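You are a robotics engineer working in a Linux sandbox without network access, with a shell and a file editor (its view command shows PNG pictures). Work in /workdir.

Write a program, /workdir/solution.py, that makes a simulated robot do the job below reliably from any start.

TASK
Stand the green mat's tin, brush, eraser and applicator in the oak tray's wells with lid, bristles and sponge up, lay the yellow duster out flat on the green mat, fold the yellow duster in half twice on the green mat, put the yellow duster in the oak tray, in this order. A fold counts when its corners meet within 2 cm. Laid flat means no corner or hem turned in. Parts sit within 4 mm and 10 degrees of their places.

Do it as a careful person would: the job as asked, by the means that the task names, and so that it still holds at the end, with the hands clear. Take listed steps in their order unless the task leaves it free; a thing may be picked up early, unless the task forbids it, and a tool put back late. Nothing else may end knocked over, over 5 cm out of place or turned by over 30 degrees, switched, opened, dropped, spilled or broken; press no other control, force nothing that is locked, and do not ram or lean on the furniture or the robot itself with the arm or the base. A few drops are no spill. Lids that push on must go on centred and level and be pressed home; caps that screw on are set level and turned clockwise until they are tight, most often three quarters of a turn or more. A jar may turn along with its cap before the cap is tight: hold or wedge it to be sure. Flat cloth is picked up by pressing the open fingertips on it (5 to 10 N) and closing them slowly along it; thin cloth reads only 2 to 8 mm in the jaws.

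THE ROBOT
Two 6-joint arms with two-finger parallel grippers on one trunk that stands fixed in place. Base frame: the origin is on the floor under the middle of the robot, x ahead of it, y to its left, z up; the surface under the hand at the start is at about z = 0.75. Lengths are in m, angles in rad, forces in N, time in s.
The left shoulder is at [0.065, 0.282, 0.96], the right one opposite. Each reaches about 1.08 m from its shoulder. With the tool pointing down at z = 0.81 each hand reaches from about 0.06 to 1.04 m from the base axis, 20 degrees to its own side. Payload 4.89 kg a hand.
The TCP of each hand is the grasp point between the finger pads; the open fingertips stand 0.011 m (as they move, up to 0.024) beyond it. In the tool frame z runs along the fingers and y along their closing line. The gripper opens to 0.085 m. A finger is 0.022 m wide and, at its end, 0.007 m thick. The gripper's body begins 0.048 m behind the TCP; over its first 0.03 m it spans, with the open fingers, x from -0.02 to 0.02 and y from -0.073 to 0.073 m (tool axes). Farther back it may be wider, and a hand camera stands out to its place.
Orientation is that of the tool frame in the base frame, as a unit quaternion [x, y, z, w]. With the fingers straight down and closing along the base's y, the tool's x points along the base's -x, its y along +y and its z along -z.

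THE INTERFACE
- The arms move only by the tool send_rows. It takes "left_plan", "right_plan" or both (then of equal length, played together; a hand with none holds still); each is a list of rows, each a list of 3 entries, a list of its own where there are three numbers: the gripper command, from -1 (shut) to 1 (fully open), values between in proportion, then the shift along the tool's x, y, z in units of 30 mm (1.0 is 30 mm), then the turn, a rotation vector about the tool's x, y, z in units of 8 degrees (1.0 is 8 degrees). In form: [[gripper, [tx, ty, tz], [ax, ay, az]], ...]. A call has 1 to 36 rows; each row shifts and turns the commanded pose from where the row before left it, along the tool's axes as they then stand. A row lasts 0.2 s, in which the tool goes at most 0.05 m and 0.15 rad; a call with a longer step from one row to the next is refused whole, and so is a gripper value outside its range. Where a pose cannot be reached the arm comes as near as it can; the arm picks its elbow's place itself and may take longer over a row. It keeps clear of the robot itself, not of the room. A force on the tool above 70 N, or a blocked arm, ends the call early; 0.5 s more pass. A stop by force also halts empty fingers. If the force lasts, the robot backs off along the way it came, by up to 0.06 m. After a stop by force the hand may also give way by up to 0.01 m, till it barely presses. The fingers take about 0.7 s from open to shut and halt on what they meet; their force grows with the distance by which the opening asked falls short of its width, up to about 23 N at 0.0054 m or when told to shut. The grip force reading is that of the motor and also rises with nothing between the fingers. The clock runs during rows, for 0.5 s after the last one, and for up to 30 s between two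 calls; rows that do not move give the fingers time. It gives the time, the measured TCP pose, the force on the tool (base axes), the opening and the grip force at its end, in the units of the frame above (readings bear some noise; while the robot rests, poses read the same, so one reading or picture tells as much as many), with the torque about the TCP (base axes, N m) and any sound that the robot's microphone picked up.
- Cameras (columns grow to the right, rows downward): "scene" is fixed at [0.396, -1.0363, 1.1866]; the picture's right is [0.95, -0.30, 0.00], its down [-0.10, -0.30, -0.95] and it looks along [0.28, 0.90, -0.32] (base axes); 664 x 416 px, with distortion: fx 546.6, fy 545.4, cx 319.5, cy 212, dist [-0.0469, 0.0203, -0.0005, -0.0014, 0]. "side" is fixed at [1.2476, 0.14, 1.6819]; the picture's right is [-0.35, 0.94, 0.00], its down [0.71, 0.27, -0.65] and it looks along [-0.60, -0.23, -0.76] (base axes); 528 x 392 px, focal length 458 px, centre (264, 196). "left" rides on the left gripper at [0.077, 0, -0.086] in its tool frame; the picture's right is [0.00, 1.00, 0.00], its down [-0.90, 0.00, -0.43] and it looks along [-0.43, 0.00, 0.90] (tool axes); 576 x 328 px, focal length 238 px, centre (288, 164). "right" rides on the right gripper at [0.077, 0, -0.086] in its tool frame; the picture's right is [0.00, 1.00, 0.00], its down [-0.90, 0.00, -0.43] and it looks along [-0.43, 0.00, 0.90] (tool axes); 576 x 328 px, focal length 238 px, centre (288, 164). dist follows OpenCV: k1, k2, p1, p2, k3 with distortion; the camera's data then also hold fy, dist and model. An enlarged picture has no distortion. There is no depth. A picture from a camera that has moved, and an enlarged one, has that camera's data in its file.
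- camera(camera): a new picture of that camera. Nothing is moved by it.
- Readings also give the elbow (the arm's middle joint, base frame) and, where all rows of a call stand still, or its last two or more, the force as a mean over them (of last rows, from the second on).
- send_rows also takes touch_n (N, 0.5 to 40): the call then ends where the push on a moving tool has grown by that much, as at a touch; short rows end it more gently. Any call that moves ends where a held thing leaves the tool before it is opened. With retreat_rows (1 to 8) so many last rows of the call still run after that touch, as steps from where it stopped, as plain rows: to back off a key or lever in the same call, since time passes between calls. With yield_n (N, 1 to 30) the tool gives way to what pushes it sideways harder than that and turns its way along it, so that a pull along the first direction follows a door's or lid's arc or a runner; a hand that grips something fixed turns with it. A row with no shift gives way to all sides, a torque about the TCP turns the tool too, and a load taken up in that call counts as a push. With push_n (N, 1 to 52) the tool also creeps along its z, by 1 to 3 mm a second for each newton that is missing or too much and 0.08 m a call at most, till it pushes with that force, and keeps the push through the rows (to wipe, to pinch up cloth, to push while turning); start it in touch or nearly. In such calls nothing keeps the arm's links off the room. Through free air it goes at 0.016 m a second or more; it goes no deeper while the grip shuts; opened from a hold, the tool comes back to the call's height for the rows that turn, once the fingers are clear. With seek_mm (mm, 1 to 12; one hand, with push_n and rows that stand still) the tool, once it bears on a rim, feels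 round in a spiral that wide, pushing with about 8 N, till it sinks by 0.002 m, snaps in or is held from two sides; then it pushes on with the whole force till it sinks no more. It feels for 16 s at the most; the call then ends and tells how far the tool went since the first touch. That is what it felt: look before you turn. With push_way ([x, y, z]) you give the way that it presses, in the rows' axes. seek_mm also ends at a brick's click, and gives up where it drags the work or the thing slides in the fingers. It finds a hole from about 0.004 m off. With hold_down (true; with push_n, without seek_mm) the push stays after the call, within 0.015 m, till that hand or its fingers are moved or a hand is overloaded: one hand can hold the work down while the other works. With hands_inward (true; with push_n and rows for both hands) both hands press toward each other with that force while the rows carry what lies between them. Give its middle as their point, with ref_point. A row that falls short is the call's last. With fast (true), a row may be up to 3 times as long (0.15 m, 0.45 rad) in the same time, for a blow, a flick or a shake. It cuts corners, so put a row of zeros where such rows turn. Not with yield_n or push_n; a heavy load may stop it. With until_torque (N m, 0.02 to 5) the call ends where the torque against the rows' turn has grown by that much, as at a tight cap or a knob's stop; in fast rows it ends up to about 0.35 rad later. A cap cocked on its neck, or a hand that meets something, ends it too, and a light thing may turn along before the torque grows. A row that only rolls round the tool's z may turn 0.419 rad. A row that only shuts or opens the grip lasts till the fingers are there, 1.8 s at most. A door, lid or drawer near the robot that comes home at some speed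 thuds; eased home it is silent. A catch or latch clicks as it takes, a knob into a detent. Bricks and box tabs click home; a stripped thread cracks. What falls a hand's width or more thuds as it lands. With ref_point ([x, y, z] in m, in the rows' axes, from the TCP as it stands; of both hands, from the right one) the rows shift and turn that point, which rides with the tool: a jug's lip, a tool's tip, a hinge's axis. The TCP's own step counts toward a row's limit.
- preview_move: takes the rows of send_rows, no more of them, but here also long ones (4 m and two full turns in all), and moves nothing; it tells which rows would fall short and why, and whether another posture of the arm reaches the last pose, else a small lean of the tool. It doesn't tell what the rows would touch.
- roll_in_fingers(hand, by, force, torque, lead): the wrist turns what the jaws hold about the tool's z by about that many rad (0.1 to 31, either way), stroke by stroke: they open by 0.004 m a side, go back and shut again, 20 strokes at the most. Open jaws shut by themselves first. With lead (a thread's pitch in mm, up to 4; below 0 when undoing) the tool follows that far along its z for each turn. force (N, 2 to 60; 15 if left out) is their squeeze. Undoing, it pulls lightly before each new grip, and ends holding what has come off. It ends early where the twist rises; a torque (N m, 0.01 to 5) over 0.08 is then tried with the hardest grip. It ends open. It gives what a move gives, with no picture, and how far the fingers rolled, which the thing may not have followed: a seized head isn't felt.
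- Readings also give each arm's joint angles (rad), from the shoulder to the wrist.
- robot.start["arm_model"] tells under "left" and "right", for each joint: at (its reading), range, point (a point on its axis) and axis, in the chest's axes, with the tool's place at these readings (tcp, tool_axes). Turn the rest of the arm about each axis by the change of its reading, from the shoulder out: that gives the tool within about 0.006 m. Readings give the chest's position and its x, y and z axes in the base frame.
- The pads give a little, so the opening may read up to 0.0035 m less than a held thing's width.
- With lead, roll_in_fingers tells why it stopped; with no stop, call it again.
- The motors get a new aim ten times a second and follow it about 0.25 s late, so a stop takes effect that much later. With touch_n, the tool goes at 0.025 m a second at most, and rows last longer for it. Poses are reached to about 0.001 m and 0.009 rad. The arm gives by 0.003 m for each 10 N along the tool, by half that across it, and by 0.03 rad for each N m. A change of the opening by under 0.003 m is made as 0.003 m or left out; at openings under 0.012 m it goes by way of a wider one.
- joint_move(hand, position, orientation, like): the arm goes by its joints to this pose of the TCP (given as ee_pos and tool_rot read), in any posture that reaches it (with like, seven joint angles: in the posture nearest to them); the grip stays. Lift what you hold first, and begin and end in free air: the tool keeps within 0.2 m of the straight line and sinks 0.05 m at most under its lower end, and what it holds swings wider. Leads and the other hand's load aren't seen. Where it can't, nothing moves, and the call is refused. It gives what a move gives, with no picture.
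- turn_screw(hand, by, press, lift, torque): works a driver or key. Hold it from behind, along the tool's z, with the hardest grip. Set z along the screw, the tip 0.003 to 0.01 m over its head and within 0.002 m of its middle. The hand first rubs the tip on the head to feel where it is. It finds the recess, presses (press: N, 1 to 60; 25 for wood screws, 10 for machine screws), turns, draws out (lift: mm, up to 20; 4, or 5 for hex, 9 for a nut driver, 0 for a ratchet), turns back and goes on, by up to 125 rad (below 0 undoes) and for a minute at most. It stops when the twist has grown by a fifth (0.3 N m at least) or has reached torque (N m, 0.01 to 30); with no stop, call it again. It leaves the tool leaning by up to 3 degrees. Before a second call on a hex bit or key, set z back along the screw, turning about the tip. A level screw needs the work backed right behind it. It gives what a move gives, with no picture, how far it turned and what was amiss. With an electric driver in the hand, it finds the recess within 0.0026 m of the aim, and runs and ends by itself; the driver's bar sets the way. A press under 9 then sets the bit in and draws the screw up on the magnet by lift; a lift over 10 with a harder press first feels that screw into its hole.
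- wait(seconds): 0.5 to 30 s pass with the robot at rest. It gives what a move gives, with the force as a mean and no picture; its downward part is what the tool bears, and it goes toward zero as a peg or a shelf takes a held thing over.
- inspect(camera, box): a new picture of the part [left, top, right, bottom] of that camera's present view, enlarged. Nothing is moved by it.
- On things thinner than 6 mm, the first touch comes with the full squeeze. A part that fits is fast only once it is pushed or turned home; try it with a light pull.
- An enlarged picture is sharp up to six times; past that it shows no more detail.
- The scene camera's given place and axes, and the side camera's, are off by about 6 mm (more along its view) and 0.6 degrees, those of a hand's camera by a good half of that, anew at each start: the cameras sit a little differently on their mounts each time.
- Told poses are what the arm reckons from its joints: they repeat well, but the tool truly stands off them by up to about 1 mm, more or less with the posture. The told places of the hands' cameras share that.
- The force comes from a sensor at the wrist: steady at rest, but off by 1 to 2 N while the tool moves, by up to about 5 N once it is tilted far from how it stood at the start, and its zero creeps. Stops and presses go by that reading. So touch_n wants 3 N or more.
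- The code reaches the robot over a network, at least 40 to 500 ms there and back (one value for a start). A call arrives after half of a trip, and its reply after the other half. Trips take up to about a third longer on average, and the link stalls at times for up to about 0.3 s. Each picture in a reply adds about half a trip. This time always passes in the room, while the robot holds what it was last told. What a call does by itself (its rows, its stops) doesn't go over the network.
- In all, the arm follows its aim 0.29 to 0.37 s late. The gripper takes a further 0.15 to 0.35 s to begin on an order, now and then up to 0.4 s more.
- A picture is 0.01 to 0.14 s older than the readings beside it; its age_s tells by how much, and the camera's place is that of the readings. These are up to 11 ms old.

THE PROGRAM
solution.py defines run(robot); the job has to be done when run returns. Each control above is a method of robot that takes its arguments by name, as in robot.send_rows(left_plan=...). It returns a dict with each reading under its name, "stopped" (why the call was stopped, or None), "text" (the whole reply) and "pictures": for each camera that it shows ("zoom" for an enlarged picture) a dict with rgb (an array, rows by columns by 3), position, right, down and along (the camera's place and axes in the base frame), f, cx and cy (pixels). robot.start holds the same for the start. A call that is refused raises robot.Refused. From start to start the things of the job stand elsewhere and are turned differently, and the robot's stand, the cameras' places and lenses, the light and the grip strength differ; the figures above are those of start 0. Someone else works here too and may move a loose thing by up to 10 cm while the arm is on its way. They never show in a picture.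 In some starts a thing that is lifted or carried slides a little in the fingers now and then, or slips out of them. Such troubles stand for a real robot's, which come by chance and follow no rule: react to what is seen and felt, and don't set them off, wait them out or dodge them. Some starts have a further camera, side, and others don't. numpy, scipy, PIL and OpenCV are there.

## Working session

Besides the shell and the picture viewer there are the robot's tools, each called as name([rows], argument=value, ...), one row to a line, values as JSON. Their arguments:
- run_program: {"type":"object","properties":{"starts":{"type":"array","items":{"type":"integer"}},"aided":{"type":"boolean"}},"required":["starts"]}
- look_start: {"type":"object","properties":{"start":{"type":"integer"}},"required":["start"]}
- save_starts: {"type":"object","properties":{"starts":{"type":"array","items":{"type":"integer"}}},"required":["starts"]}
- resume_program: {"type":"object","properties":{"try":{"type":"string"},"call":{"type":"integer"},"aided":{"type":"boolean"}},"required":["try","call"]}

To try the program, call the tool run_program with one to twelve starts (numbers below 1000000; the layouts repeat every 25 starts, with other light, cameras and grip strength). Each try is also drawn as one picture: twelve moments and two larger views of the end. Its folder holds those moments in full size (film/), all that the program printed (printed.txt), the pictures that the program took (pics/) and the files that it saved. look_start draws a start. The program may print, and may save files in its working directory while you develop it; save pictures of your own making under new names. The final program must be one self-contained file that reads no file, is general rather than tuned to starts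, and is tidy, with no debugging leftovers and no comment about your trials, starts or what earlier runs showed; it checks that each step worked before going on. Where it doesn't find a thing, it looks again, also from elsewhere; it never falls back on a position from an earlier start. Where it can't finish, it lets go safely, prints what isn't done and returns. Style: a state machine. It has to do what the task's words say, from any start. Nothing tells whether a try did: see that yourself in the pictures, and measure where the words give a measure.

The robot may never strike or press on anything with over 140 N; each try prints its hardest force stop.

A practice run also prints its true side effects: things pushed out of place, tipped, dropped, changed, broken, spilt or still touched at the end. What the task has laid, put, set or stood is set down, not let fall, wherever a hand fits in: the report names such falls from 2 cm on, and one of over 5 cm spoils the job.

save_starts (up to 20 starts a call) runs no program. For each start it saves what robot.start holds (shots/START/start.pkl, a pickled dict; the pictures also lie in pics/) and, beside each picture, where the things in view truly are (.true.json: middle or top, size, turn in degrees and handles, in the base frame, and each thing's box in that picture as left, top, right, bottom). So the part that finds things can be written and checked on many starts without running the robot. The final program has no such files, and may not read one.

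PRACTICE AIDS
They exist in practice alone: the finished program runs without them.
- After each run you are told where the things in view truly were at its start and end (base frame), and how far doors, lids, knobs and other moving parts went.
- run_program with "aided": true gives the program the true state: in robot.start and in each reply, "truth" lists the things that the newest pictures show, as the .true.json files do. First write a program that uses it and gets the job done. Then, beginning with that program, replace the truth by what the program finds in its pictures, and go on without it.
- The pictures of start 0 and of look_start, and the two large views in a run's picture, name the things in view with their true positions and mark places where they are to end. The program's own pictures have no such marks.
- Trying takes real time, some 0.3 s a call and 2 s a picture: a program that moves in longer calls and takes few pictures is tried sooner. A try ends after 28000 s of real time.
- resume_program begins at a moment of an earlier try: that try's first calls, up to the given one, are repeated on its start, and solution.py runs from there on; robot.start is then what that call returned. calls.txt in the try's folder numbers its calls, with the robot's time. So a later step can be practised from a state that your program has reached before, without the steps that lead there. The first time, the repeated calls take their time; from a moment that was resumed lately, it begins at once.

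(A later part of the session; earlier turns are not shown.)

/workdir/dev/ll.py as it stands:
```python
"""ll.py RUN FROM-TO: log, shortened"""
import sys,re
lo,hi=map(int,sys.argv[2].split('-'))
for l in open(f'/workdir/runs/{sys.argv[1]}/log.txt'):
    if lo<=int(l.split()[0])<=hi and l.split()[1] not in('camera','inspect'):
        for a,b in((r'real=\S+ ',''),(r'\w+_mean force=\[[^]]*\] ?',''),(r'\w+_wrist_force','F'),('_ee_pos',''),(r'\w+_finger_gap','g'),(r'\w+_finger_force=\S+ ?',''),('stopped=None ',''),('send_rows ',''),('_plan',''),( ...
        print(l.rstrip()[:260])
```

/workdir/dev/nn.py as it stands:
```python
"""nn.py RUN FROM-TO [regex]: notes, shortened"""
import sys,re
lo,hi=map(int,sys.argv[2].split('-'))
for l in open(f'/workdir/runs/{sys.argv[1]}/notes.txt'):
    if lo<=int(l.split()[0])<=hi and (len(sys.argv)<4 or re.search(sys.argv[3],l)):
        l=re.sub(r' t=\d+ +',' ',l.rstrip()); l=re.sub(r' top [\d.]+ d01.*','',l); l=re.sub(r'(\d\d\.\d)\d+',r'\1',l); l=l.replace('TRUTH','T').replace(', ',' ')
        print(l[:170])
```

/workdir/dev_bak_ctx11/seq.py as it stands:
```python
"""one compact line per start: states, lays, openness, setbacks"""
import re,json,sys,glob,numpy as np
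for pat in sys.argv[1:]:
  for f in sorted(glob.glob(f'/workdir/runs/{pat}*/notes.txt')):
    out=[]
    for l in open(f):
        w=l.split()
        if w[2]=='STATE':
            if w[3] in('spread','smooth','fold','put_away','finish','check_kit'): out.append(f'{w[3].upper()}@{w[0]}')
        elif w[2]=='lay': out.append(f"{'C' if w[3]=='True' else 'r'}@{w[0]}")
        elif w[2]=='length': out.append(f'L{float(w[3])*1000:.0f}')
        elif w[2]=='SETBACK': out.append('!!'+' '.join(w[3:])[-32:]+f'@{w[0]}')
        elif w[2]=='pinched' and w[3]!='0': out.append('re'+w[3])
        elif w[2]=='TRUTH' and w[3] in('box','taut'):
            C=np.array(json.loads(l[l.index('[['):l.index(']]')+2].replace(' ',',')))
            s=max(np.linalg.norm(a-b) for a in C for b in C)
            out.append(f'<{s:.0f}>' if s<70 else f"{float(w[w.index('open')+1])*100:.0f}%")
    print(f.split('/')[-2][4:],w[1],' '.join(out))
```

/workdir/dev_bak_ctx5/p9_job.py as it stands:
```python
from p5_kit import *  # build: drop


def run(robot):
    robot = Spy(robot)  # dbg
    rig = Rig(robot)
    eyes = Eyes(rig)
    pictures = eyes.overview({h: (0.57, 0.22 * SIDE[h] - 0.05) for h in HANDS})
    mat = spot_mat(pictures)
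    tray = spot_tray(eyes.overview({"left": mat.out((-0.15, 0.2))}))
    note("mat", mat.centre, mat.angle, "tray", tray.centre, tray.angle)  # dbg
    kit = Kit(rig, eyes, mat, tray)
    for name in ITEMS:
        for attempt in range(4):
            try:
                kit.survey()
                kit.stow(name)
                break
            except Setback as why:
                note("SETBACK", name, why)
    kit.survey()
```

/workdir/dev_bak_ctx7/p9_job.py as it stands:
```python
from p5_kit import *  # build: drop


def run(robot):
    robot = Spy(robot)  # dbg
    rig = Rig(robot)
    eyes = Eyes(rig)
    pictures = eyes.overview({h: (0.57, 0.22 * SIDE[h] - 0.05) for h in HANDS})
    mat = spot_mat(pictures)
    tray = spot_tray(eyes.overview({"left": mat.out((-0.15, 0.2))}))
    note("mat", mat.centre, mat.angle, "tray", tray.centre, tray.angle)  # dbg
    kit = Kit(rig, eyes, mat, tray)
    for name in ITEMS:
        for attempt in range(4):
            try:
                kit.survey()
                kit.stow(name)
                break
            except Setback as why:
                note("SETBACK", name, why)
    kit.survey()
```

```bash
cd /workdir/dev; ./py seq.py 086
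```

```text
start102 t=1255 !! be stood level on the mat first@42 !! be stood level on the mat first@111 CH@162 SP@196 L311 L312 L346 54% r@273 90% C@289 97% SM@305 98% FO@319 <13|10> 12% !! does not lie as a folded square@377 SP@380 !!ded pose is now the measured one@392 SP@395 L180 L353 47% r@446 80% C@463 98% SM@479 99% FO@493 !!end did not come to lie straight@521 SP@525 L305 L378 54% r@573
start108 t=1251 !! be stood level on the mat first@93 !!it slipped out of the fingers@115 CH@152 SP@186 L337 50% r@221 84% C@237 98% SM@253 99% FO@267 <12|5> <12|6> PU@320 <9|6> **DONE** SP@347 L274 L244 L214 L223 L196 L240 L320 L316 !!ers of the duster could be taken@485 SP@494 L265 L313 L342 51% r@558 56% r@575 50% SP@592
start109 t=1235 CH@121 SP@155 L349 62% r@190 re1 83% C@211 98% SM@227 98% FO@241 <27|24> <27|24> <28|13> PU@311 <17|8> **DONE** SP@338 L338 43% r@370 92% SM@387 94% C@401 94% SM@418 95% SM@432 96% C@446 98% SM@463 98% FO@477 <15|7> <14|6> PU@530 <14|3> **DONE** CH@557
start110 t=1299 CH@120 SP@154 L353 49% r@192 81% C@209 100% SM@225 100% FO@239 !!end did not come to lie straight@267 SP@271 L306 L219 L394 !!ded pose is now the measured one@328 SP@332 L229 L322 L333 L342 47% r@418 81% r@435 re1 84% C@457 96% SM@474 97% SM@488 98% FO@502 <11|9> <10|8> PU@555
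start111 t=1270 CH@122 SP@156 L332 L354 53% r@208 90% C@225 100% SM@241 100% FO@255 <9|7> <9|8> PU@308 <6|5> **DONE** SP@335 L271 L242 L217 L242 L280 L333 L334 L343 47% r@489 re1 68% r@510 94% C@527 98% SM@543 98% C@560 86% r@577 86% r@593 98% r@609
start113 t=1362 !! be stood level on the mat first@43 !! be stood level on the mat first@112 CH@161 SP@195 L376 53% r@230 93% SM@247 94% FO@261 <13|8> <13|7> PU@314 <13|5> **DONE** SP@340 L271 L247 L242 L309 L260 L335 63% r@452 62% r@468 68% r@488 74% r@508 75% SP@525 L287 L229 L295 L351
start115 t=1368 !! be stood level on the mat first@42 CH@138 SP@172 L352 54% r@210 82% C@227 98% SM@243 97% FO@260 <7|9> <9|8> PU@313 <18|6> <9|5> <9|5> **DONE** SP@373 L345 22% r@405 re1 24% SP@429 L220 L336 32% r@477 56% r@497 84% r@514 96% C@531 96% SM@547 98% FO@564 !!end did not come to lie straight@592 SP@596 L306 L272 L252 L242 L218 L359
start117 t=1343 !!it slipped out of the fingers@96 CH@133 SP@167 L306 L261 L321 L357 52% r@253 58% r@269 re1 41% SP@291 re1 L342 53% r@329 re1 33% SP@350 L302 L348 46% r@398 75% C@415 98% SM@431 97% SM@448 97% C@465 98% SM@481 99% FO@495 <13|11> <13|7> PU@548 !! does not lie as a folded square@570 SP@573 !!s not seen to hang from the hand@586 SP@595 L232 L290 L374
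start119 t=1258 !! be stood level on the mat first@94 CH@142 SP@176 L327 L348 46% r@230 89% C@247 100% SM@263 100% FO@277 <9|8> <9|8> PU@330 <14|10> <8|7> <8|7> **DONE** SP@390 L217 L332 L328 L336 50% r@473 84% C@490 98% SM@506 99% FO@520 <9|8>
start128 t=1309 CH@120 SP@154 L341 50% r@189 90% C@206 98% SM@222 100% FO@239 <9|9> <8|9> PU@292 <14|7> <10|6> <10|5> **DONE** SP@352 L231 L338 55% r@400 68% r@417 re1 60% r@442 81% r@459 90% C@476 98% SM@493 99% FO@510
start129 t=1295 CH@134 SP@153 L352 53% r@191 re1 92% r@212 re1 78% r@236 91% C@256 99% SM@272 99% SM@286 99% SP@300 L371 53% r@341 91% SP@357 L296 L308 L351 37% SP@427 L366 44% r@462 71% SP@479 L363 55% r@514 79% C@531 97% SM@547 97% FO@561
start148 t=1251 !! be stood level on the mat first@90 !!it slipped out of the fingers@112 CH@149 SP@183 L340 54% r@219 83% C@235 98% SM@251 99% FO@265 <22|15> <22|15> <22|14> PU@332 <15|7> **DONE** SP@359 L270 L240 !!the duster is not in the fingers@404 SP@407 L252 L207 L330 L308 L315 L317 L364 51% r@538 re1 47% r@560 73% r@580 85% C@597 94% SM@613 95% SM@630
```

```bash
cd /workdir/dev; ./py nn.py 086_start102 319-378 | cut -c1-260 | tail -32; echo; ./py nn.py 086_start109 270-312 | cut -c1-260; echo;  ./py nn.py 086_start148 290-333 | cut -c1-260
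```

```text
319 T box [[942 -338 760] [942 -40 760] [648 -41 769] [651 -339 770]] open 0.98
319 STATE fold
319 strip [-0.04 -0.07] -0.2
325 pinched 0 [[right 0.04 0 0.0024] [left 0.04 0 0.002]] [0.002 0.002]
328 T hang [[925 -313 789] [635 -260 790] [633 -272 792] [925 -329 794]] open 0.09
332 T strip [[939 -254 760] [647 -198 761] [649 -196 768] [942 -251 771]] open 0.51
334 flag [0.6891 -0.1524 0.9141] [0.6664 -0.1417 0.809]
336 T flag [[920 -231 760] [673 -122 787] [658 -146 789] [921 -226 772]] open 0.31
338 clamp [0.6819 -0.1576 0.7976] 0.002
340 T clamp [[920 -231 760] [659 -137 786] [664 -143 786] [921 -226 772]] open 0.3
344 T hang [[560 -196 793] [535 -222 1080] [539 -224 1072] [573 -182 788]] open 0.08
346 T hover [[671 -214 760] [738 -222 861] [743 -224 854] [667 -204 760]] open 0.28
347 resting [0.6702 -0.2031] [0.6645 -0.07275] [-5.332 -59.1] [-11 71.2] 0.1305 stagger 0.01536
348 down [0.6806 -0.08048 0.7741] [0.6995 -0.1953 0.7781]
349 T down [[671 -214 760] [680 -209 796] [685 -212 790] [667 -204 760]] open 0.25
351 STATE check_fold
354 box [0.7389 -0.1363] 1.212 [152.5 153.0] corners [[-0.9546 -3.014] [-3.628 -0.2486] [-4.407 -1.16] [-1.316 -0.1736]] fill 1
355 T box [[667 -209 760] [666 -210 764] [676 -213 765] [667 -205 760]] open 0.26
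358 steps [[11 258]]
358 steps []
358 loose [9.55 0] 4.417 [152.5 153.0] 9.55
359 T loose [[667 -209 760] [666 -210 764] [676 -213 765] [667 -205 760]] open 0.26
364 STATE check_fold
376 box [0.761 -0.5278] -4.115 [115.1 177.6] corners [[7.468 6.697] [1.665 -7.996] [-2.293 7.285] [-23.2 12.0]] fill 1.051
377 T box [[771 -476 801] [740 -423 931] [754 -448 1217] [777 -524 937]] open 0.12
377 SETBACK the duster does not lie as a folded square
378 T setback [[762 -486 801] [751 -390 933] [754 -447 1217] [773 -525 937]] open 0.11

270 down [0.5972 -0.2336 0.7714] [0.5962 -0.3465 0.7743]
271 T down [[562 -352 761] [580 -355 788] [580 -353 790] [564 -346 760]] open 0.27
273 STATE check_fold
279 box [0.635 -0.2736] -6.553 [158.1 153.4] corners [[3.552 -19.4] [0.1421 -1.376] [-4.498 -1.812] [-3.35 -3.219]] fill 0.9938
280 T box [[545 -322 760] [556 -332 763] [561 -335 765] [563 -342 760]] open 0.27
283 steps [[13 170] [18 190]]
283 steps [[8 116]]
283 loose [16.1 8.125] 16.2 [158.1 153.4] 24.4
284 T loose [[545 -322 760] [556 -332 763] [561 -335 765] [563 -342 760]] open 0.27
289 STATE check_fold
292 box [0.6351 -0.2738] -6.57 [158.1 153.8] corners [[3.659 -19.8] [0.5896 -0.5915] [-4.414 -1.917] [-2.951 -2.144]] fill 0.995
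293 T box [[545 -322 760] [556 -332 762] [561 -335 765] [563 -342 760]] open 0.27
296 steps [[13 122] [18 177]]
296 steps [[8 139]]
296 loose [16.4 7.8] 16.2 [158.1 153.8] 24.4
297 T loose [[545 -322 760] [556 -332 762] [561 -335 765] [563 -342 760]] open 0.27
303 STATE check_fold
306 box [0.6309 -0.2732] -7.638 [154.4 154.2] corners [[-1.136 -6.943] [-0.8999 -1.43] [-3.866 1.414] [-3.306 -0.2697]] fill 0.9977
307 T box [[544 -321 760] [546 -331 760] [547 -333 763] [563 -342 760]] open 0.26
310 steps [[5 123]]
310 steps [[7 119]]
310 loose [5.4 6.575] 8.858 [154.4 154.2] 13.2
311 T loose [[544 -321 760] [546 -331 760] [547 -333 763] [563 -342 760]] open 0.26
311 STATE put_away

290 T hang [[470 -403 800] [432 -423 1086] [438 -419 1080] [473 -390 794]] open 0.09
292 T hover [[579 -423 760] [635 -421 866] [643 -416 859] [574 -406 760]] open 0.27
293 resting [0.5773 -0.41] [0.5685 -0.2751] [1.786 -64.9] [-6.969 69.9] 0.1352 stagger 0.02092
294 down [0.5846 -0.2868 0.7715] [0.6072 -0.3993 0.7754]
295 T down [[578 -424 760] [582 -413 801] [590 -408 794] [573 -406 760]] open 0.25
297 STATE check_fold
300 box [0.6393 -0.3393] 2.933 [153.7 152.6] corners [[-1.432 -7.664] [-5.645 -0.5474] [-5.668 1.203] [-8.717 -1.092]] fill 0.9928
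301 T box [[576 -420 760] [567 -412 760] [579 -407 768] [570 -399 760]] open 0.26
304 steps [[14 227]]
304 steps [[9 40]]
304 loose [15.3 0] 8.971 [153.7 152.6] 15.3
305 T loose [[576 -420 760] [567 -412 760] [579 -407 768] [570 -399 760]] open 0.26
310 STATE check_fold
313 box [0.6395 -0.3396] 2.915 [153.6 152.4] corners [[-1.354 -7.494] [-5.073 -0.4997] [-5.406 1.49] [-7.593 -1.694]] fill 0.994
314 T box [[576 -420 760] [567 -412 760] [579 -407 768] [570 -399 760]] open 0.26
317 steps [[14 247]]
317 steps []
317 loose [15.3 0] 8.861 [153.6 152.4] 15.3
318 T loose [[576 -420 760] [567 -412 760] [579 -407 768] [570 -399 760]] open 0.26
324 STATE check_fold
327 box [0.6369 -0.3393] 3.013 [152.2 153.3] corners [[-0.8323 -8.792] [-6.289 -0.2197] [-2.871 1.007] [-10.7 -0.6474]] fill 0.9932
328 T box [[576 -420 760] [565 -412 760] [569 -406 767] [570 -399 760]] open 0.26
331 steps [[5 119]]
331 steps [[8 31] [10 64]]
331 loose [5.4 9.275] 9.165 [152.2 153.3] 13.7
332 T loose [[576 -420 760] [565 -412 760] [569 -406 767] [570 -399 760]] open 0.26
332 STATE put_away
```

```bash
cd /workdir/dev; ./py ll.py 086_start102 357-368 | cut -c1-250; ./py nn.py 086_start102 488-523 | cut -c1-220; ./py nn.py 086_start110 239-268 | cut -c1-220;  ./py nn.py 086_start115 564-593 | cut -c1-220
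```

```text
357 {right: 5} time=715.6 left=[0.421 0.420 1.082] F=[0.1 -0.1 -1.0] g=0.02 right=[0.739 -0.175 0.862] F=[0.8 0.2 0.6] g=0.085
360 {right: 1} time=717.5 left=[0.421 0.420 1.082] F=[-0.1 0.1 -0.9] g=0.02 right=[0.739 -0.175 0.900] F=[0.8 0.0 0.6] g=0.085
361 {right: 7} time=719.8 left=[0.421 0.421 1.082] F=[0.0 0.2 -0.5] g=0.02 right=[0.699 -0.19 0.814] F=[0.6 0.6 0.4] g=0.0
362 {right: 7} time=722.1 left=[0.421 0.420 1.082] F=[-0.1 0.1 -0.7] g=0.02 right=[0.679 -0.211 0.790] F=[0.7 0.4 0.0] g=0.0
363 {right: 4 push_n: 3} time=723.8 left=[0.421 0.421 1.082] F=[0.0 0.3 -1.0] g=0.02 right=[0.679 -0.211 0.785] F=[1.1 0.8 0.3] g=0.0
364 {right: 6} time=725.9 left=[0.421 0.421 1.082] F=[0.3 0.3 -0.5] g=0.02 right=[0.678 -0.211 0.825] F=[1.2 0.5 0.0] g=0.0
365 {right: 2} time=727.2 left=[0.421 0.420 1.082] F=[0.0 0.3 -0.8] g=0.02 right=[0.678 -0.210 0.900] F=[0.9 0.6 -0.4] g=0.0
366 {right: 8} time=729.7 left=[0.421 0.421 1.082] F=[-0.1 0.1 -0.9] g=0.02 right=[0.796 -0.133 0.944] F=[0.7 0.3 0.4] g=0.076
368 {right: 1} time=731.2 left=[0.421 0.420 1.082] F=[-0.1 0.1 -1.1] g=0.02 right=[0.796 -0.133 0.944] F=[0.6 0.3 0.2] g=0.076
492 box [0.7937 -0.1839] -0.004407 [297.9 294.1] corners [[-1.9 2.686] [-4.576 -6.175] [-2.197 -0.5146] [-5.972 -0.8373]] fill 0.9992
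493 T box [[941 -36 760] [933 -322 772] [648 -332 763] [654 -40 770]] open 0.99
493 STATE fold
493 strip [-0.04 -0.07] -0.2
499 pinched 0 [[right 0.04 0 0.0024] [left 0.04 0 0.002]] [0.0024 0.002]
502 T hang [[633 -263 792] [919 -309 792] [925 -324 789] [638 -274 795]] open 0.09
506 T strip [[646 -193 764] [935 -253 760] [940 -252 770] [654 -189 772]] open 0.51
508 flag [0.695 -0.15 0.9141] [0.6709 -0.1411 0.809]
510 T flag [[658 -140 789] [921 -237 760] [926 -235 769] [663 -146 794]] open 0.29
512 clamp [0.6857 -0.1548 0.795] 0.002
514 T clamp [[661 -134 787] [921 -237 760] [926 -235 769] [667 -140 791]] open 0.29
518 T hang [[539 -218 1080] [571 -203 800] [570 -188 788] [542 -218 1074]] open 0.08
520 T hover [[740 -218 859] [675 -219 767] [663 -201 766] [744 -218 854]] open 0.28
521 resting [0.6702 -0.2123] [0.6601 -0.07307] [-5.283 -68.3] [-15.4 70.9] 0.1396 stagger 0.02471
521 SETBACK the strip's end did not come to lie straight
522 T setback [[740 -218 859] [675 -219 767] [663 -201 766] [744 -218 854]] open 0.28
239 T box [[941 -339 760] [942 -43 760] [647 -46 769] [650 -335 769]] open 1
239 STATE fold
239 strip [-0.04 -0.07] -0.2
245 pinched 0 [[right 0.04 0 0.0021] [left 0.04 0 0.0044]] [0.0021 0.0021]
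248 T hang [[922 -321 788] [639 -254 787] [636 -269 791] [920 -329 794]] open 0.08
252 T strip [[939 -255 760] [649 -198 760] [652 -195 769] [938 -249 770]] open 0.51
254 flag [0.6901 -0.1515 0.9149] [0.6678 -0.1417 0.809]
256 T flag [[918 -230 760] [669 -120 787] [661 -143 789] [916 -225 770]] open 0.31
258 clamp [0.6836 -0.1552 0.7955] 0.0021
260 T clamp [[918 -230 760] [659 -133 787] [664 -139 787] [916 -225 770]] open 0.3
264 T hang [[573 -214 799] [536 -218 1083] [540 -219 1074] [579 -198 796]] open 0.07
266 T hover [[678 -238 760] [737 -217 862] [743 -219 854] [668 -220 759]] open 0.28
267 resting [0.6733 -0.2237] [0.6491 -0.09133] [-1.172 -79.6] [-25.4 52.6] 0.1346 stagger 0.02412
267 SETBACK the strip's end did not come to lie straight
268 T setback [[678 -238 760] [737 -217 862] [743 -219 854] [668 -220 759]] open 0.28
564 T box [[953 -82 760] [661 -102 768] [670 -393 765] [964 -368 769]] open 0.98
564 STATE fold
564 strip [-0.04 -0.07] -0.2
570 pinched 0 [[right 0.04 0 0.004] [left 0.04 0.06 0.0045]] [0.0019 0.0019]
573 T hang [[632 -314 790] [640 -323 794] [924 -384 792] [913 -343 790]] open 0.1
577 T strip [[646 -246 767] [656 -247 773] [944 -303 773] [933 -304 760]] open 0.5
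579 flag [0.6957 -0.2024 0.915] [0.6725 -0.1933 0.809]
581 T flag [[663 -191 784] [664 -207 791] [925 -279 771] [916 -283 760]] open 0.32
583 clamp [0.689 -0.2063 0.7962] 0.0019
585 T clamp [[669 -189 783] [675 -194 787] [925 -279 771] [916 -283 760]] open 0.31
589 T hang [[540 -271 1074] [544 -269 1067] [588 -237 786] [545 -254 809]] open 0.09
591 T hover [[742 -270 854] [748 -269 848] [660 -255 760] [679 -259 777]] open 0.28
592 resting [0.6706 -0.2643] [0.6656 -0.1201] [-4.909 -69.2] [-9.858 74.9] 0.1443 stagger 0.03329
592 SETBACK the strip's end did not come to lie straight
593 T setback [[742 -270 854] [748 -269 848] [660 -255 760] [679 -259 777]] open 0.28
```

```bash
cd /workdir/dev; cat pb.py; ls ../runs/086_start102/pics | sed -n '95,135p' | tr '\n' ' '; grep -n -E "^(36[4-9]|37[0-8]) " ../runs/086_start102/log.txt | cut -c1-120
```

```text
"""pb.py COLS WIDTH RUN:tag[:from-to] ... : hand picture before each note line with the tag ('box'), or scene picture at TRUTH lines ('@hang')"""
import sys,glob,re; sys.path.insert(0,'/workdir/dev')
import cv2,numpy as np
def pics(run):
    L=[l.split() for l in open(f'/workdir/runs/{run}/log.txt') if l.split()[1] in('camera','inspect')]
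    fs=sorted([f for f in glob.glob(f'/workdir/runs/{run}/pics/*.png') if '/000_' not in f],key=lambda f:int(f.split('/')[-1].split('_')[0]))
    fs=[f for f in fs]
    return L,fs
ims=[]
W=int(sys.argv[2]); C=int(sys.argv[1])
for a in sys.argv[3:]:
    p=a.split(':'); run=p[0]; lo,hi=map(int,p[2].split('-')) if len(p)>2 else (0,99999)
    L,fs=pics(run); fs=fs[-len(L):]
    for l in open(f'/workdir/runs/{run}/notes.txt'):
        w=l.split(); n=int(w[0])
        if not lo<=n<=hi: continue
        for tag in p[1].split(','):
            if tag[0]=='@' and w[2]=='TRUTH' and w[3]==tag[1:]: k=max(i for i,x in enumerate(L) if int(x[0])<=n)
            elif w[2]==tag: k=max(i for i,x in enumerate(L) if int(x[0])<=n and 'scene' not in x[3] and 'side' not in x[3])
            else: continue
            im=cv2.imread(fs[k])
            if tag[0]=='@':
                hsv=cv2.cvtColor(im,cv2.COLOR_BGR2HSV); m=cv2.morphologyEx(cv2.inRange(hsv,(19,150,90),(30,255,255)),cv2.MORPH_OPEN,np.ones((3,3)))
                c,lab,st,cen=cv2.connectedComponentsWithStats(m)
                if c>1:
                    j=1+st[1:,4].argmax(); cx,cy=cen[j]; h=max(70,int(max(st[j,2]/1.75,st[j,3])*0.7)); w2=int(h*1.756)
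                    im=cv2.getRectSubPix(im,(2*w2,2*h),(cx,cy))
            im=cv2.resize(im,(W,W*328//576),interpolation=cv2.INTER_CUBIC if im.shape[1]<W else cv2.INTER_AREA); cv2.putText(im,f'{run[9:]}:{n} {tag}',(3,16),0,0.55,(255,0,255),2); ims.append(im)
while len(ims)%C: ims.append(ims[0]*0)
cv2.imwrite('/tmp/m.png',np.vstack([np.hstack(ims[i:i+C]) for i in range(0,len(ims),C)]))
222_zoom.json 222_zoom.png 225_zoom.json 225_zoom.png 228_zoom.json 228_zoom.png 231_left.json 231_left.png 232_right.json 232_right.png 236_left.json 236_left.png 239_zoom.json 239_zoom.png 240_scene.json 240_scene.png 250_right.json 250_right.png 252_right.json 252_right.png 254_right.json 254_right.png 255_scene.json 255_scene.png 267_left.json 267_left.png 269_left.json 269_left.png 271_left.json 271_left.png 272_scene.json 272_scene.png 284_right.json 284_right.png 286_right.json 286_right.png 288_right.json 288_right.png 289_scene.json 289_scene.png 294_right.json 364:364 send_rows {'right_plan': 6} real=5.8 stopped=None time=725.9 left_ee_pos=[0.4216, 0.421, 1.0829] left_wrist_forc
365:365 send_rows {'right_plan': 2} real=4.3 stopped=None time=727.2 left_ee_pos=[0.4216, 0.4209, 1.0829] left_wrist_for
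366:366 send_rows {'right_plan': 8} real=9.4 stopped=None time=729.7 left_ee_pos=[0.4216, 0.421, 1.0829] left_wrist_forc
367:367 inspect {'camera': 'right', 'box': [119, 9, 454, 200]} real=1.5 stopped=None 1.72 times; it has an f, cx and cy 
368:368 send_rows {'right_plan': 1} real=5.1 stopped=None time=731.2 left_ee_pos=[0.4216, 0.4209, 1.0829] left_wrist_for
369:369 send_rows {'right_plan': 14} real=15.8 stopped=None time=734.9 left_ee_pos=[0.4216, 0.4209, 1.0829] left_wrist_f
370:370 inspect {'camera': 'right', 'box': [115, 6, 461, 202]} real=1.4 stopped=None 1.66 times; it has an f, cx and cy 
371:371 send_rows {'right_plan': 1} real=4.8 stopped=None time=736.5 left_ee_pos=[0.4216, 0.421, 1.0829] left_wrist_forc
372:372 send_rows {'right_plan': 5} real=6.9 stopped=None time=738.4 left_ee_pos=[0.4217, 0.4208, 1.0829] left_wrist_for
373:373 inspect {'camera': 'right', 'box': [112, 4, 463, 204]} real=1.2 stopped=None 1.64 times; it has an f, cx and cy 
374:374 send_rows {'right_plan': 1} real=3.0 stopped=None time=740.0 left_ee_pos=[0.4217, 0.4208, 1.0829] left_wrist_for
375:375 send_rows {'right_plan': 6} real=5.5 stopped=None time=742.1 left_ee_pos=[0.4215, 0.4211, 1.0829] left_wrist_for
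376:376 inspect {'camera': 'right', 'box': [111, 4, 464, 206]} real=1.1 stopped=None 1.62 times; it has an f, cx and cy 
377:377 camera {'camera': 'scene'} real=1.9 stopped=None taken=
378:378 camera {'camera': 'scene'} real=1.8 stopped=None taken=
```

```bash
cd /workdir/dev; ./py - <<'EOF'
import glob,cv2,numpy as np
run='086_start102'
L=[l.split() for l in open(f'/workdir/runs/{run}/log.txt') if l.split()[1] in('camera','inspect')]
fs=sorted([f for f in glob.glob(f'/workdir/runs/{run}/pics/*.png') if '/000_' not in f],key=lambda f:int(f.split('/')[-1].split('_')[0]))[-len(L):]
ims=[]
for x,f in zip(L,fs):
    if int(x[0]) in (358,367,370,376,377,378):
        im=cv2.resize(cv2.imread(f),(576,328)); cv2.putText(im,x[0],(3,16),0,0.55,(255,0,255),2); ims.append(im)
cv2.imwrite('/tmp/m.png',np.vstack([np.hstack(ims[:3]),np.hstack(ims[3:])]))
EOF
./py ll.py 086_start102 368-392 | cut -c1-200; sed -n '/def lay_again/,+1p' p9_job.py >/dev/null
```

```text
368 {right: 1} time=731.2 left=[0.421 0.420 1.082] F=[-0.1 0.1 -1.1] g=0.02 right=[0.796 -0.133 0.944] F=[0.6 0.3 0.2] g=0.076
369 {right: 14} time=734.9 left=[0.421 0.420 1.082] F=[-0.2 0.2 -1.1] g=0.02 right=[0.758 -0.192 1.036] F=[1.0 1.1 -0.3] g=0.077
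371 {right: 1} time=736.5 left=[0.421 0.421 1.082] F=[-0.4 0.1 -1.0] g=0.02 right=[0.758 -0.192 1.036] F=[0.8 0.7 -0.3] g=0.077
372 {right: 5} time=738.4 left=[0.421 0.420 1.082] F=[-0.1 -0.3 -1.0] g=0.02 right=[0.746 -0.268 1.128] F=[0.8 1.0 -0.8] g=0.077
374 {right: 1} time=740.0 left=[0.421 0.420 1.082] F=[-0.2 -0.1 -0.9] g=0.02 right=[0.746 -0.268 1.128] F=[0.8 0.8 -0.9] g=0.077
375 {right: 6} time=742.1 left=[0.421 0.421 1.082] F=[0.6 -0.1 -0.8] g=0.02 right=[0.754 -0.434 1.197] F=[0.7 0.7 -0.6] g=0.076
379 {left: 1 right: 1} time=749.2 left=[0.421 0.421 1.082] F=[0.3 0.0 -0.3] g=0.04 right=[0.754 -0.434 1.197] F=[0.9 0.9 -0.2] g=0.043
380 {left: 8 right: 8} time=751.7 left=[0.421 0.420 1.143] F=[0.0 -0.4 -1.4] g=0.04 right=[0.754 -0.433 1.257] F=[1.0 0.9 -0.9] g=0.043
381 {left: 1 right: 1} time=752.8 left=[0.421 0.420 1.143] F=[-0.1 -0.3 -1.4] g=0.04 right=[0.754 -0.433 1.257] F=[1.2 0.7 -0.6] g=0.043
382 {left: 8 right: 8} time=755.3 left=[0.421 0.421 1.083] F=[0.1 -0.4 -0.3] g=0.04 right=[0.762 -0.586 1.082] F=[0.4 1.0 -0.6] g=0.085
385 {right: 1} time=757.2 left=[0.421 0.421 1.083] F=[-0.2 -0.7 -0.9] g=0.04 right=[0.762 -0.586 1.082] F=[0.3 1.2 -0.5] g=0.085
386 {right: 11} time=760.3 left=[0.421 0.421 1.083] F=[-0.4 -0.3 -0.8] g=0.04 right=[0.760 -0.496 0.814] F=[0.9 0.5 0.5] g=0.036
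387 {right: 3} time=761.8 left=[0.421 0.421 1.083] F=[0.0 -0.3 -0.7] g=0.04 right=[0.760 -0.496 0.814] F=[0.8 0.9 0.7] g=0.036
388 {right: 4} time=763.5 left=[0.421 0.421 1.083] F=[-0.3 -0.2 -0.5] g=0.04 right=[0.760 -0.496 0.779] F=[-0.5 1.5 10.3] g=0.036
389 {right: 6 push_n: 7} time=771.2 left=[0.421 0.421 1.083] F=[-0.1 -0.2 -0.1] g=0.04 right=[0.761 -0.496 0.780] F=[-0.8 1.0 7.4] g=0.002
390 {right: 5} time=773.1 left=[0.421 0.421 1.083] F=[-0.5 -0.3 -0.3] g=0.04 right=[0.760 -0.496 0.813] F=[0.9 0.3 -0.4] g=0.002
391 {right: 36} time=781.2 left=[0.421 0.421 1.082] F=[-0.1 -0.2 -0.7] g=0.04 right=[0.755 -0.218 1.301] F=[0.7 0.7 -0.8] g=0.001
392 {right: 12} stopped=stopped in row 12 (right hand): the held thing left the tool time=784.8 left=[0.421 0.421 1.083] F=[-0.2 -0.2 -0.8] g=0.04 right=[0.752 -0.052 1.309] F=[0.2 1.2 -1.3] g=0.0
```

View /tmp/m.png

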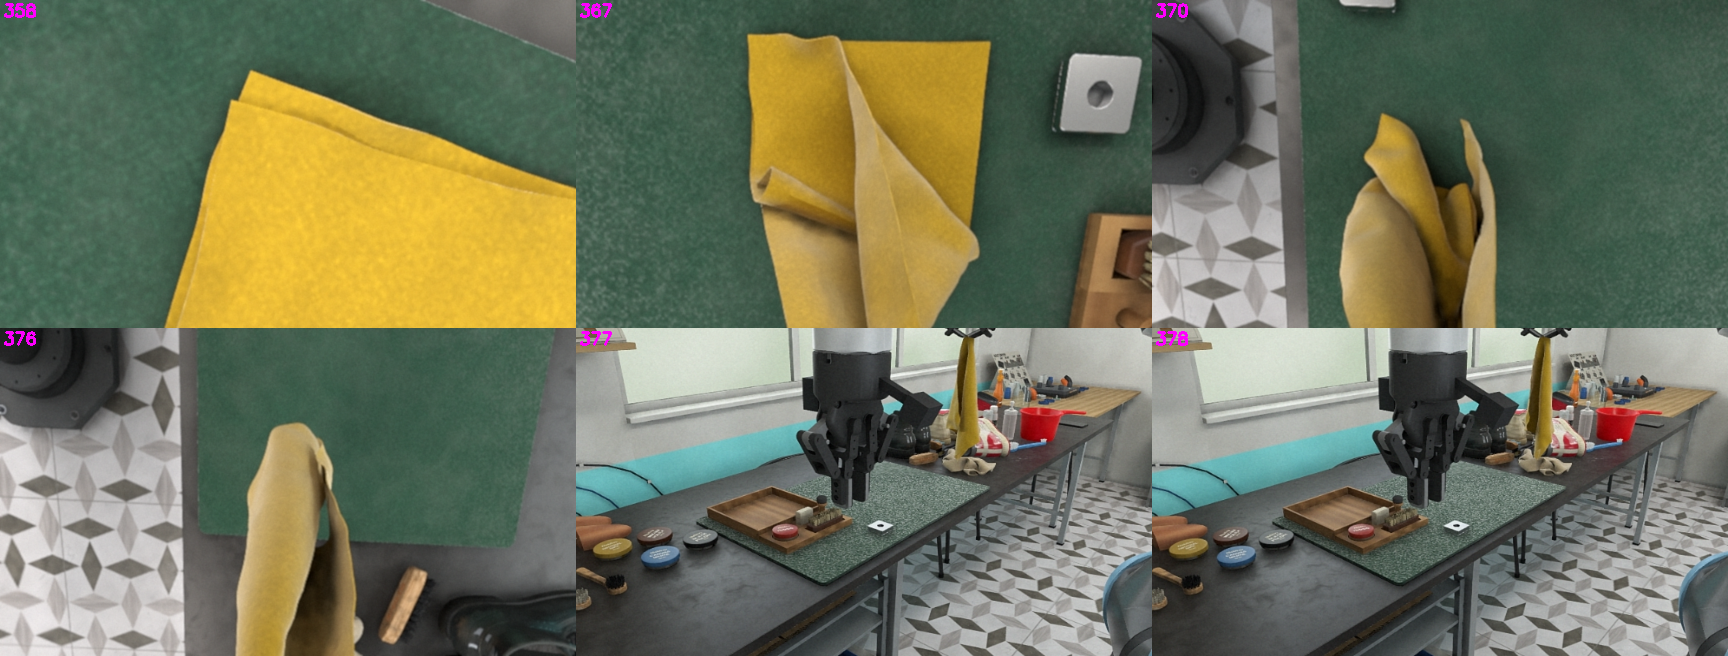

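```bash
cd /workdir/dev; cat > /tmp/z1.py <<'EOF'
import glob,json,sys,numpy as np
for f in sorted(glob.glob('/workdir/runs/%s*/notes.txt'%sys.argv[1])):
    out=[]
    for l in open(f):
        w=l.split()
        if w[2]=='STATE' and w[3] in('fold','put_away'): out.append('|'+w[3][:2])
        if w[2]=='TRUTH' and w[3]=='loose':
            C=np.array(json.loads(l[l.index('[['):l.index(']]')+2].replace(' ',',')))
            s3=max(np.linalg.norm(a-b) for a in C for b in C); s2=max(np.linalg.norm((a-b)[:2]) for a in C for b in C)
            out.append('%d/%d z%s'%(s3,s2,sorted(C[:,2]-C[:,2].min())[2:]))
    print(f.split('/')[-2][4:],' '.join(out).replace('np.int64','').replace('(','').replace(')',''))
EOF
./py /tmp/z1.py 086; ./py /tmp/z1.py 084; ./py nn.py 086_start117 540-572 | cut -c1-220;  ./py nn.py 086_start110 548-580 | cut -c1-220
```

```text
start102 |fo 13/12 z[4, 5] |fo
start108 |fo 11/8 z[4, 8] 11/8 z[4, 8] |pu 8/3 z[3, 8]
start109 |fo 26/26 z[3, 5] 26/26 z[2, 5] 28/28 z[0, 3] |pu 17/17 z[0, 2] |fo 14/10 z[13, 14] 14/10 z[12, 13] |pu 14/3 z[11, 14]
start110 |fo |fo 10/8 z[2, 8] 10/8 z[2, 8] |pu
start111 |fo 8/7 z[5, 5] 8/7 z[5, 5] |pu 6/2 z[5, 6]
start113 |fo 13/13 z[2, 3] 13/13 z[2, 2] |pu 13/13 z[2, 2]
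start115 |fo 6/6 z[2, 2] 8/7 z[2, 5] |pu 17/5 z[2, 17] 8/7 z[3, 4] 8/7 z[3, 4] |fo
start117 |fo 13/9 z[10, 11] 13/10 z[9, 9] |pu
start119 |fo 8/7 z[5, 6] 8/7 z[5, 6] |pu 13/6 z[12, 13] 7/6 z[4, 5] 7/6 z[4, 5] |fo 9/6 z[6, 7]
start128 |fo 9/2 z[3, 9] 8/2 z[3, 8] |pu 14/6 z[2, 13] 10/6 z[2, 8] 10/6 z[2, 8] |fo
start129 |fo
start148 |fo 21/21 z[0, 8] 21/21 z[0, 8] 21/21 z[0, 7] |pu 15/15 z[0, 7]
start100 |fo 8/7 z[4, 5] 10/10 z[3, 4] |pu 16/15 z[4, 5] |fo 25/23 z[10, 12] 18/17 z[4, 7] 16/16 z[3, 8] 16/16 z[3, 8] 18/17 z[3, 6] |pu 16/15 z[4, 9]
start101 |fo 32/26 z[9, 18] 24/16 z[7, 18] 22/14 z[5, 18] |pu 22/15 z[6, 18] 22/15 z[6, 18]
start103 |fo
start104 |fo
start105 |fo 18/17 z[5, 6] 12/11 z[2, 6] 12/11 z[2, 5] |pu 10/8 z[3, 6] |fo
start106 |fo 10/8 z[2, 7] 8/6 z[1, 7] |pu 7/4 z[2, 7]
start107 |fo 13/13 z[1, 5] 10/9 z[2, 6] |pu 9/8 z[1, 5] |fo
start112 |fo |fo
start114 |fo 11/8 z[5, 8] 10/8 z[5, 6] |pu 9/7 z[5, 6] |fo 14/10 z[1, 10] 11/5 z[1, 11] |pu 13/5 z[1, 12] 12/5 z[1, 12]
start118 |fo 20/20 z[8, 9] 17/16 z[7, 10] |pu 18/18 z[6, 8]
start120 |fo 19/11 z[1, 17] 23/20 z[1, 13] |pu 36/35 z[2, 10]
start123 |fo |fo
540 STATE check_fold
543 box [0.7318 -0.1451] 2.592 [152.6 153.0] corners [[-4.346 0.8423] [0.1613 -7.401] [-3.809 -0.07151] [-3.402 -0.2595]] fill 0.9991
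544 T box [[666 -224 769] [667 -214 760] [659 -219 760] [661 -219 769]] open 0.27
547 steps [[6 159]]
547 steps []
547 loose [6.625 0] 4.868 [152.6 153.0] 7.302
548 T loose [[666 -224 769] [667 -214 760] [659 -219 760] [661 -219 769]] open 0.27
548 STATE put_away
551 tray left [913.0 124.2] 0.002502 0.3293
560 fold pinched left 0.0028 [0.7702 -0.1533 0.774]
560 sled left -1.571 0.6896 [0.03793 -0.009956]
561 T pinched [[663 -227 769] [667 -215 759] [655 -220 760] [657 -221 769]] open 0.23
564 T in [[1041 72 772] [1013 50 766] [1016 46 766] [1021 54 776]] open 0.25
566 STATE check_tray
569 box [0.9569 0.1254] 86.7 [148.6 161.9] corners [[-22.6 6.914] [2.285 -14.4] [-0.9292 -4.101] [-4.646 2.672]] fill 0.9931
570 T box [[1040 70 772] [1013 50 766] [1016 45 766] [1021 54 776]] open 0.27
570 SETBACK the duster does not lie as a folded square
571 T setback [[1040 70 772] [1013 50 766] [1016 45 766] [1021 54 776]] open 0.27
550 box [0.7208 -0.1473] 5.12 [154.1 152.4] corners [[-1.014 -3.594] [0.9151 -8.811] [-6.157 -0.6368] [-3.385 -0.2119]] fill 0.9949
551 T box [[658 -223 767] [658 -221 759] [651 -226 760] [653 -223 761]] open 0.27
554 steps [[8 260]]
554 steps []
554 loose [6.875 0] 4.366 [154.1 152.4] 8.271
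555 T loose [[658 -223 767] [658 -221 759] [651 -226 760] [653 -223 761]] open 0.27
555 STATE put_away
558 tray left [911.9 125.8] -0.0001774 0.2756
567 fold pinched left 0.0016 [0.7608 -0.1533 0.7709]
567 sled left -1.571 0.6442 [0.03926 -0.009598]
568 T pinched [[640 -224 767] [655 -221 759] [637 -225 760] [637 -223 761]] open 0.24
571 T in [[1033 54 771] [1019 50 765] [1021 33 766] [1019 36 767]] open 0.26
573 STATE check_tray
```

```bash
cd /workdir/dev; cat > /tmp/s1.py <<'EOF'
import glob,json,sys,numpy as np,math,re
rows=[]
for pat in sys.argv[1:]:
 for f in sorted(glob.glob('/workdir/runs/%s*/notes.txt'%pat)):
    T={}
    for l in open(f):
        w=l.split()
        if w[2]=='strip': T={'a':float(w[-1])}
        if w[2]=='clamp': T['gap']=float(w[-1])
        if w[2]=='TRUTH' and 'a' in T:
            k=w[3] if not(w[3]=='hang' and 'strip' not in T) else 'hang0'
            if k not in T: T[k]=np.array(json.loads(l[l.index('[['):l.index(']]')+2].replace(' ',',')),float)
        if w[2]=='resting':
            S=T['strip']; o=np.argsort(S[:,0]); near=sorted(o[:2],key=lambda i:S[i,2]); far=[next(j for j in o[2:] if (j-i)%4 in(1,3)) for i in near]
            a=T['a']; h=a-0.5; A=np.array([math.cos(h),math.sin(h),0]); B=np.array([-A[1],A[0],0])
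            fl=T['flag'][near[1]]-T['flag'][near[0]]; cl=T['clamp'][near[1]]-T['clamp'][near[0]]; hg=T['hang'][near[1]]-T['hang'][near[0]]
            hv=T['hover'][far[1]]-T['hover'][far[0]]; st=S[near[1]]-S[near[0]]; sf=S[far[1]]-S[far[0]]
            print(f.split('/')[-2][:3],f.split('/')[-2][9:],'a%.1f'%a,'strip near',st[:2],'far',sf[:2],'flag A,B,z',np.round([fl@A,fl@B,fl[2]]),'clamp',np.round([cl@A,cl[2]]),'hang dz',hg[2],'hover far',hv,'est %.0f'%(float(w[-1])*1000) if 'stagger' in l else '')
            rows.append([fl@A,fl@B,fl[2],cl@A,cl[2],hg[2],*hv])
R=np.array(rows); print(R.mean(0).round(1),R.std(0).round(1)); np.save('/tmp/R.npy',R)
EOF
./py /tmp/s1.py 082 084 086 | sed 's/\. / /g; s/\.\]/]/g; s/  */ /g; s/\[ /[/g'
```

```text
082 18 a-0.2 strip near [-5 2] far [0 -16] flag A,B,z [-4 23 -6] clamp [-3 -5] hang dz 2.0 hover far [0 -5 11] est 1
082 18 a-0.2 strip near [10 -2] far [8 -3] flag A,B,z [8 -17 4] clamp [21 11] hang dz -15.0 hover far [-10 11 4] est 16
084 100 a-0.2 strip near [0 1] far [2 5] flag A,B,z [3 -28 4] clamp [3 0] hang dz -5.0 hover far [1 5 0] est 5
084 100 a-0.2 strip near [5 2] far [1 0] flag A,B,z [-3 -12 11] clamp [-6 11] hang dz 9.0 hover far [5 -7 0] est 8
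084 101 a-0.2 strip near [7 18] far [-7 6] flag A,B,z [10 -38 12] clamp [25 13] hang dz -18.0 hover far [0 14 8] est 9
084 105 a-0.2 strip near [3 3] far [-1 2] flag A,B,z [1 -41 9] clamp [4 6] hang dz -1.0 hover far [-2 11 -10] est 2
084 105 a-0.2 strip near [3 1] far [9 0] flag A,B,z [6 -42 5] clamp [6 0] hang dz -5.0 hover far [-9 2 -10] est 20
084 106 a-0.2 strip near [3 3] far [0 0] flag A,B,z [4 -45 4] clamp [3 0] hang dz -5.0 hover far [3 2 -1] est 3
084 107 a-0.2 strip near [-1 -1] far [-2 1] flag A,B,z [5 -32 -3] clamp [3 -2] hang dz -4.0 hover far [3 5 -1] est 7
084 107 a-0.2 strip near [13 3] far [1 1] flag A,B,z [13 -8 9] clamp [32 13] hang dz 129.0 hover far [40 -89 8] est 2
084 112 a-0.2 strip near [12 -1] far [9 0] flag A,B,z [27 -26 5] clamp [26 10] hang dz -18.0 hover far [-16 18 0] est 30
084 112 a-0.2 strip near [-19 -8] far [-3 1] flag A,B,z [-21 -25 1] clamp [-23 -5] hang dz 15.0 hover far [13 -4 0] est 16
084 114 a-0.2 strip near [0 3] far [0 8] flag A,B,z [-3 -25 2] clamp [0 2] hang dz -1.0 hover far [4 4 0] est 4
084 114 a-0.2 strip near [1 12] far [0 11] flag A,B,z [-2 -52 8] clamp [-0 5] hang dz -2.0 hover far [0 9 0] est 8
084 118 a-0.2 strip near [4 -4] far [-3 -11] flag A,B,z [15 39 -14] clamp [20 3] hang dz -14.0 hover far [-4 6 9] est 1
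084 120 a-0.2 strip near [-3 5] far [1 3] flag A,B,z [-5 -53 6] clamp [-4 2] hang dz -3.0 hover far [6 2 0] est 4
086 102 a-0.2 strip near [2 2] far [3 3] flag A,B,z [4 -28 2] clamp [8 0] hang dz -8.0 hover far [-4 10 0] est 15
086 102 a-0.2 strip near [8 4] far [5 1] flag A,B,z [8 -1 5] clamp [8 4] hang dz -6.0 hover far [-12 18 -1] est 25
086 108 a-0.2 strip near [0 6] far [2 6] flag A,B,z [-3 -37 10] clamp [-4 5] hang dz 3.0 hover far [8 -2 0] est 9
086 109 a-0.2 strip near [-1 1] far [-3 8] flag A,B,z [-5 -42 9] clamp [-2 5] hang dz 2.0 hover far [2 6 -1] est 7
086 109 a-0.2 strip near [-5 1] far [-10 1] flag A,B,z [-4 -32 1] clamp [-4 7] hang dz 3.0 hover far [11 0 -2] est 5
086 110 a-0.2 strip near [3 3] far [-1 6] flag A,B,z [9 -23 2] clamp [8 0] hang dz -9.0 hover far [-10 18 -1] est 24
086 110 a-0.2 strip near [-7 6] far [0 8] flag A,B,z [-7 -31 0] clamp [1 5] hang dz -3.0 hover far [5 7 0] est 8
086 111 a-0.2 strip near [2 2] far [2 1] flag A,B,z [3 -26 1] clamp [2 0] hang dz -3.0 hover far [1 2 -1] est 3
086 113 a-0.2 strip near [-13 4] far [-11 4] flag A,B,z [-11 -35 10] clamp [-9 4] hang dz 4.0 hover far [14 1 0] est 12
086 115 a-0.2 strip near [4 4] far [5 6] flag A,B,z [5 -37 8] clamp [3 2] hang dz -5.0 hover far [0 3 0] est 4
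086 115 a-0.2 strip near [10 -1] far [11 1] flag A,B,z [11 -12 7] clamp [8 4] hang dz -7.0 hover far [-19 4 -17] est 33
086 117 a-0.2 strip near [1 -5] far [-6 7] flag A,B,z [-1 -17 -5] clamp [1 1] hang dz -2.0 hover far [7 5 -2] est 4
086 119 a-0.2 strip near [1 1] far [2 -2] flag A,B,z [5 -12 -1] clamp [4 -1] hang dz -6.0 hover far [-3 3 0] est 7
086 119 a-0.2 strip near [2 -4] far [4 -3] flag A,B,z [-1 -22 -2] clamp [0 7] hang dz 1.0 hover far [2 -5 0] est 7
086 128 a-0.2 strip near [-7 2] far [2 3] flag A,B,z [-9 -24 4] clamp [-3 5] hang dz 0.0 hover far [3 0 -1] est 4
086 128 a-0.2 strip near [-6 -3] far [-5 1] flag A,B,z [-0 -34 -3] clamp [-1 1] hang dz -1.0 hover far [3 8 2] est 7
086 129 a-0.2 strip near [-3 -2] far [-4 3] flag A,B,z [-4 -17 -4] clamp [22 -7] hang dz -20.0 hover far [11 1 0] est 10
086 148 a-0.2 strip near [1 7] far [1 7] flag A,B,z [5 -37 6] clamp [8 2] hang dz -6.0 hover far [-5 17 0] est 21
[1.7 -24.9 3.1 4.6 3.2 0 1.4 2.4 -0.2] [8.5 18.5 5.6 10.8 4.8 23.6 10.2 17.2 5 ]
```

```bash
cd /workdir/dev; ./py pb.py 4 480 086_start109:resting,loose:260-340 086_start148:resting,loose:290-360 086_start117:box:569-570 086_start110:loose:550-560
```

```text
(no output)
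```

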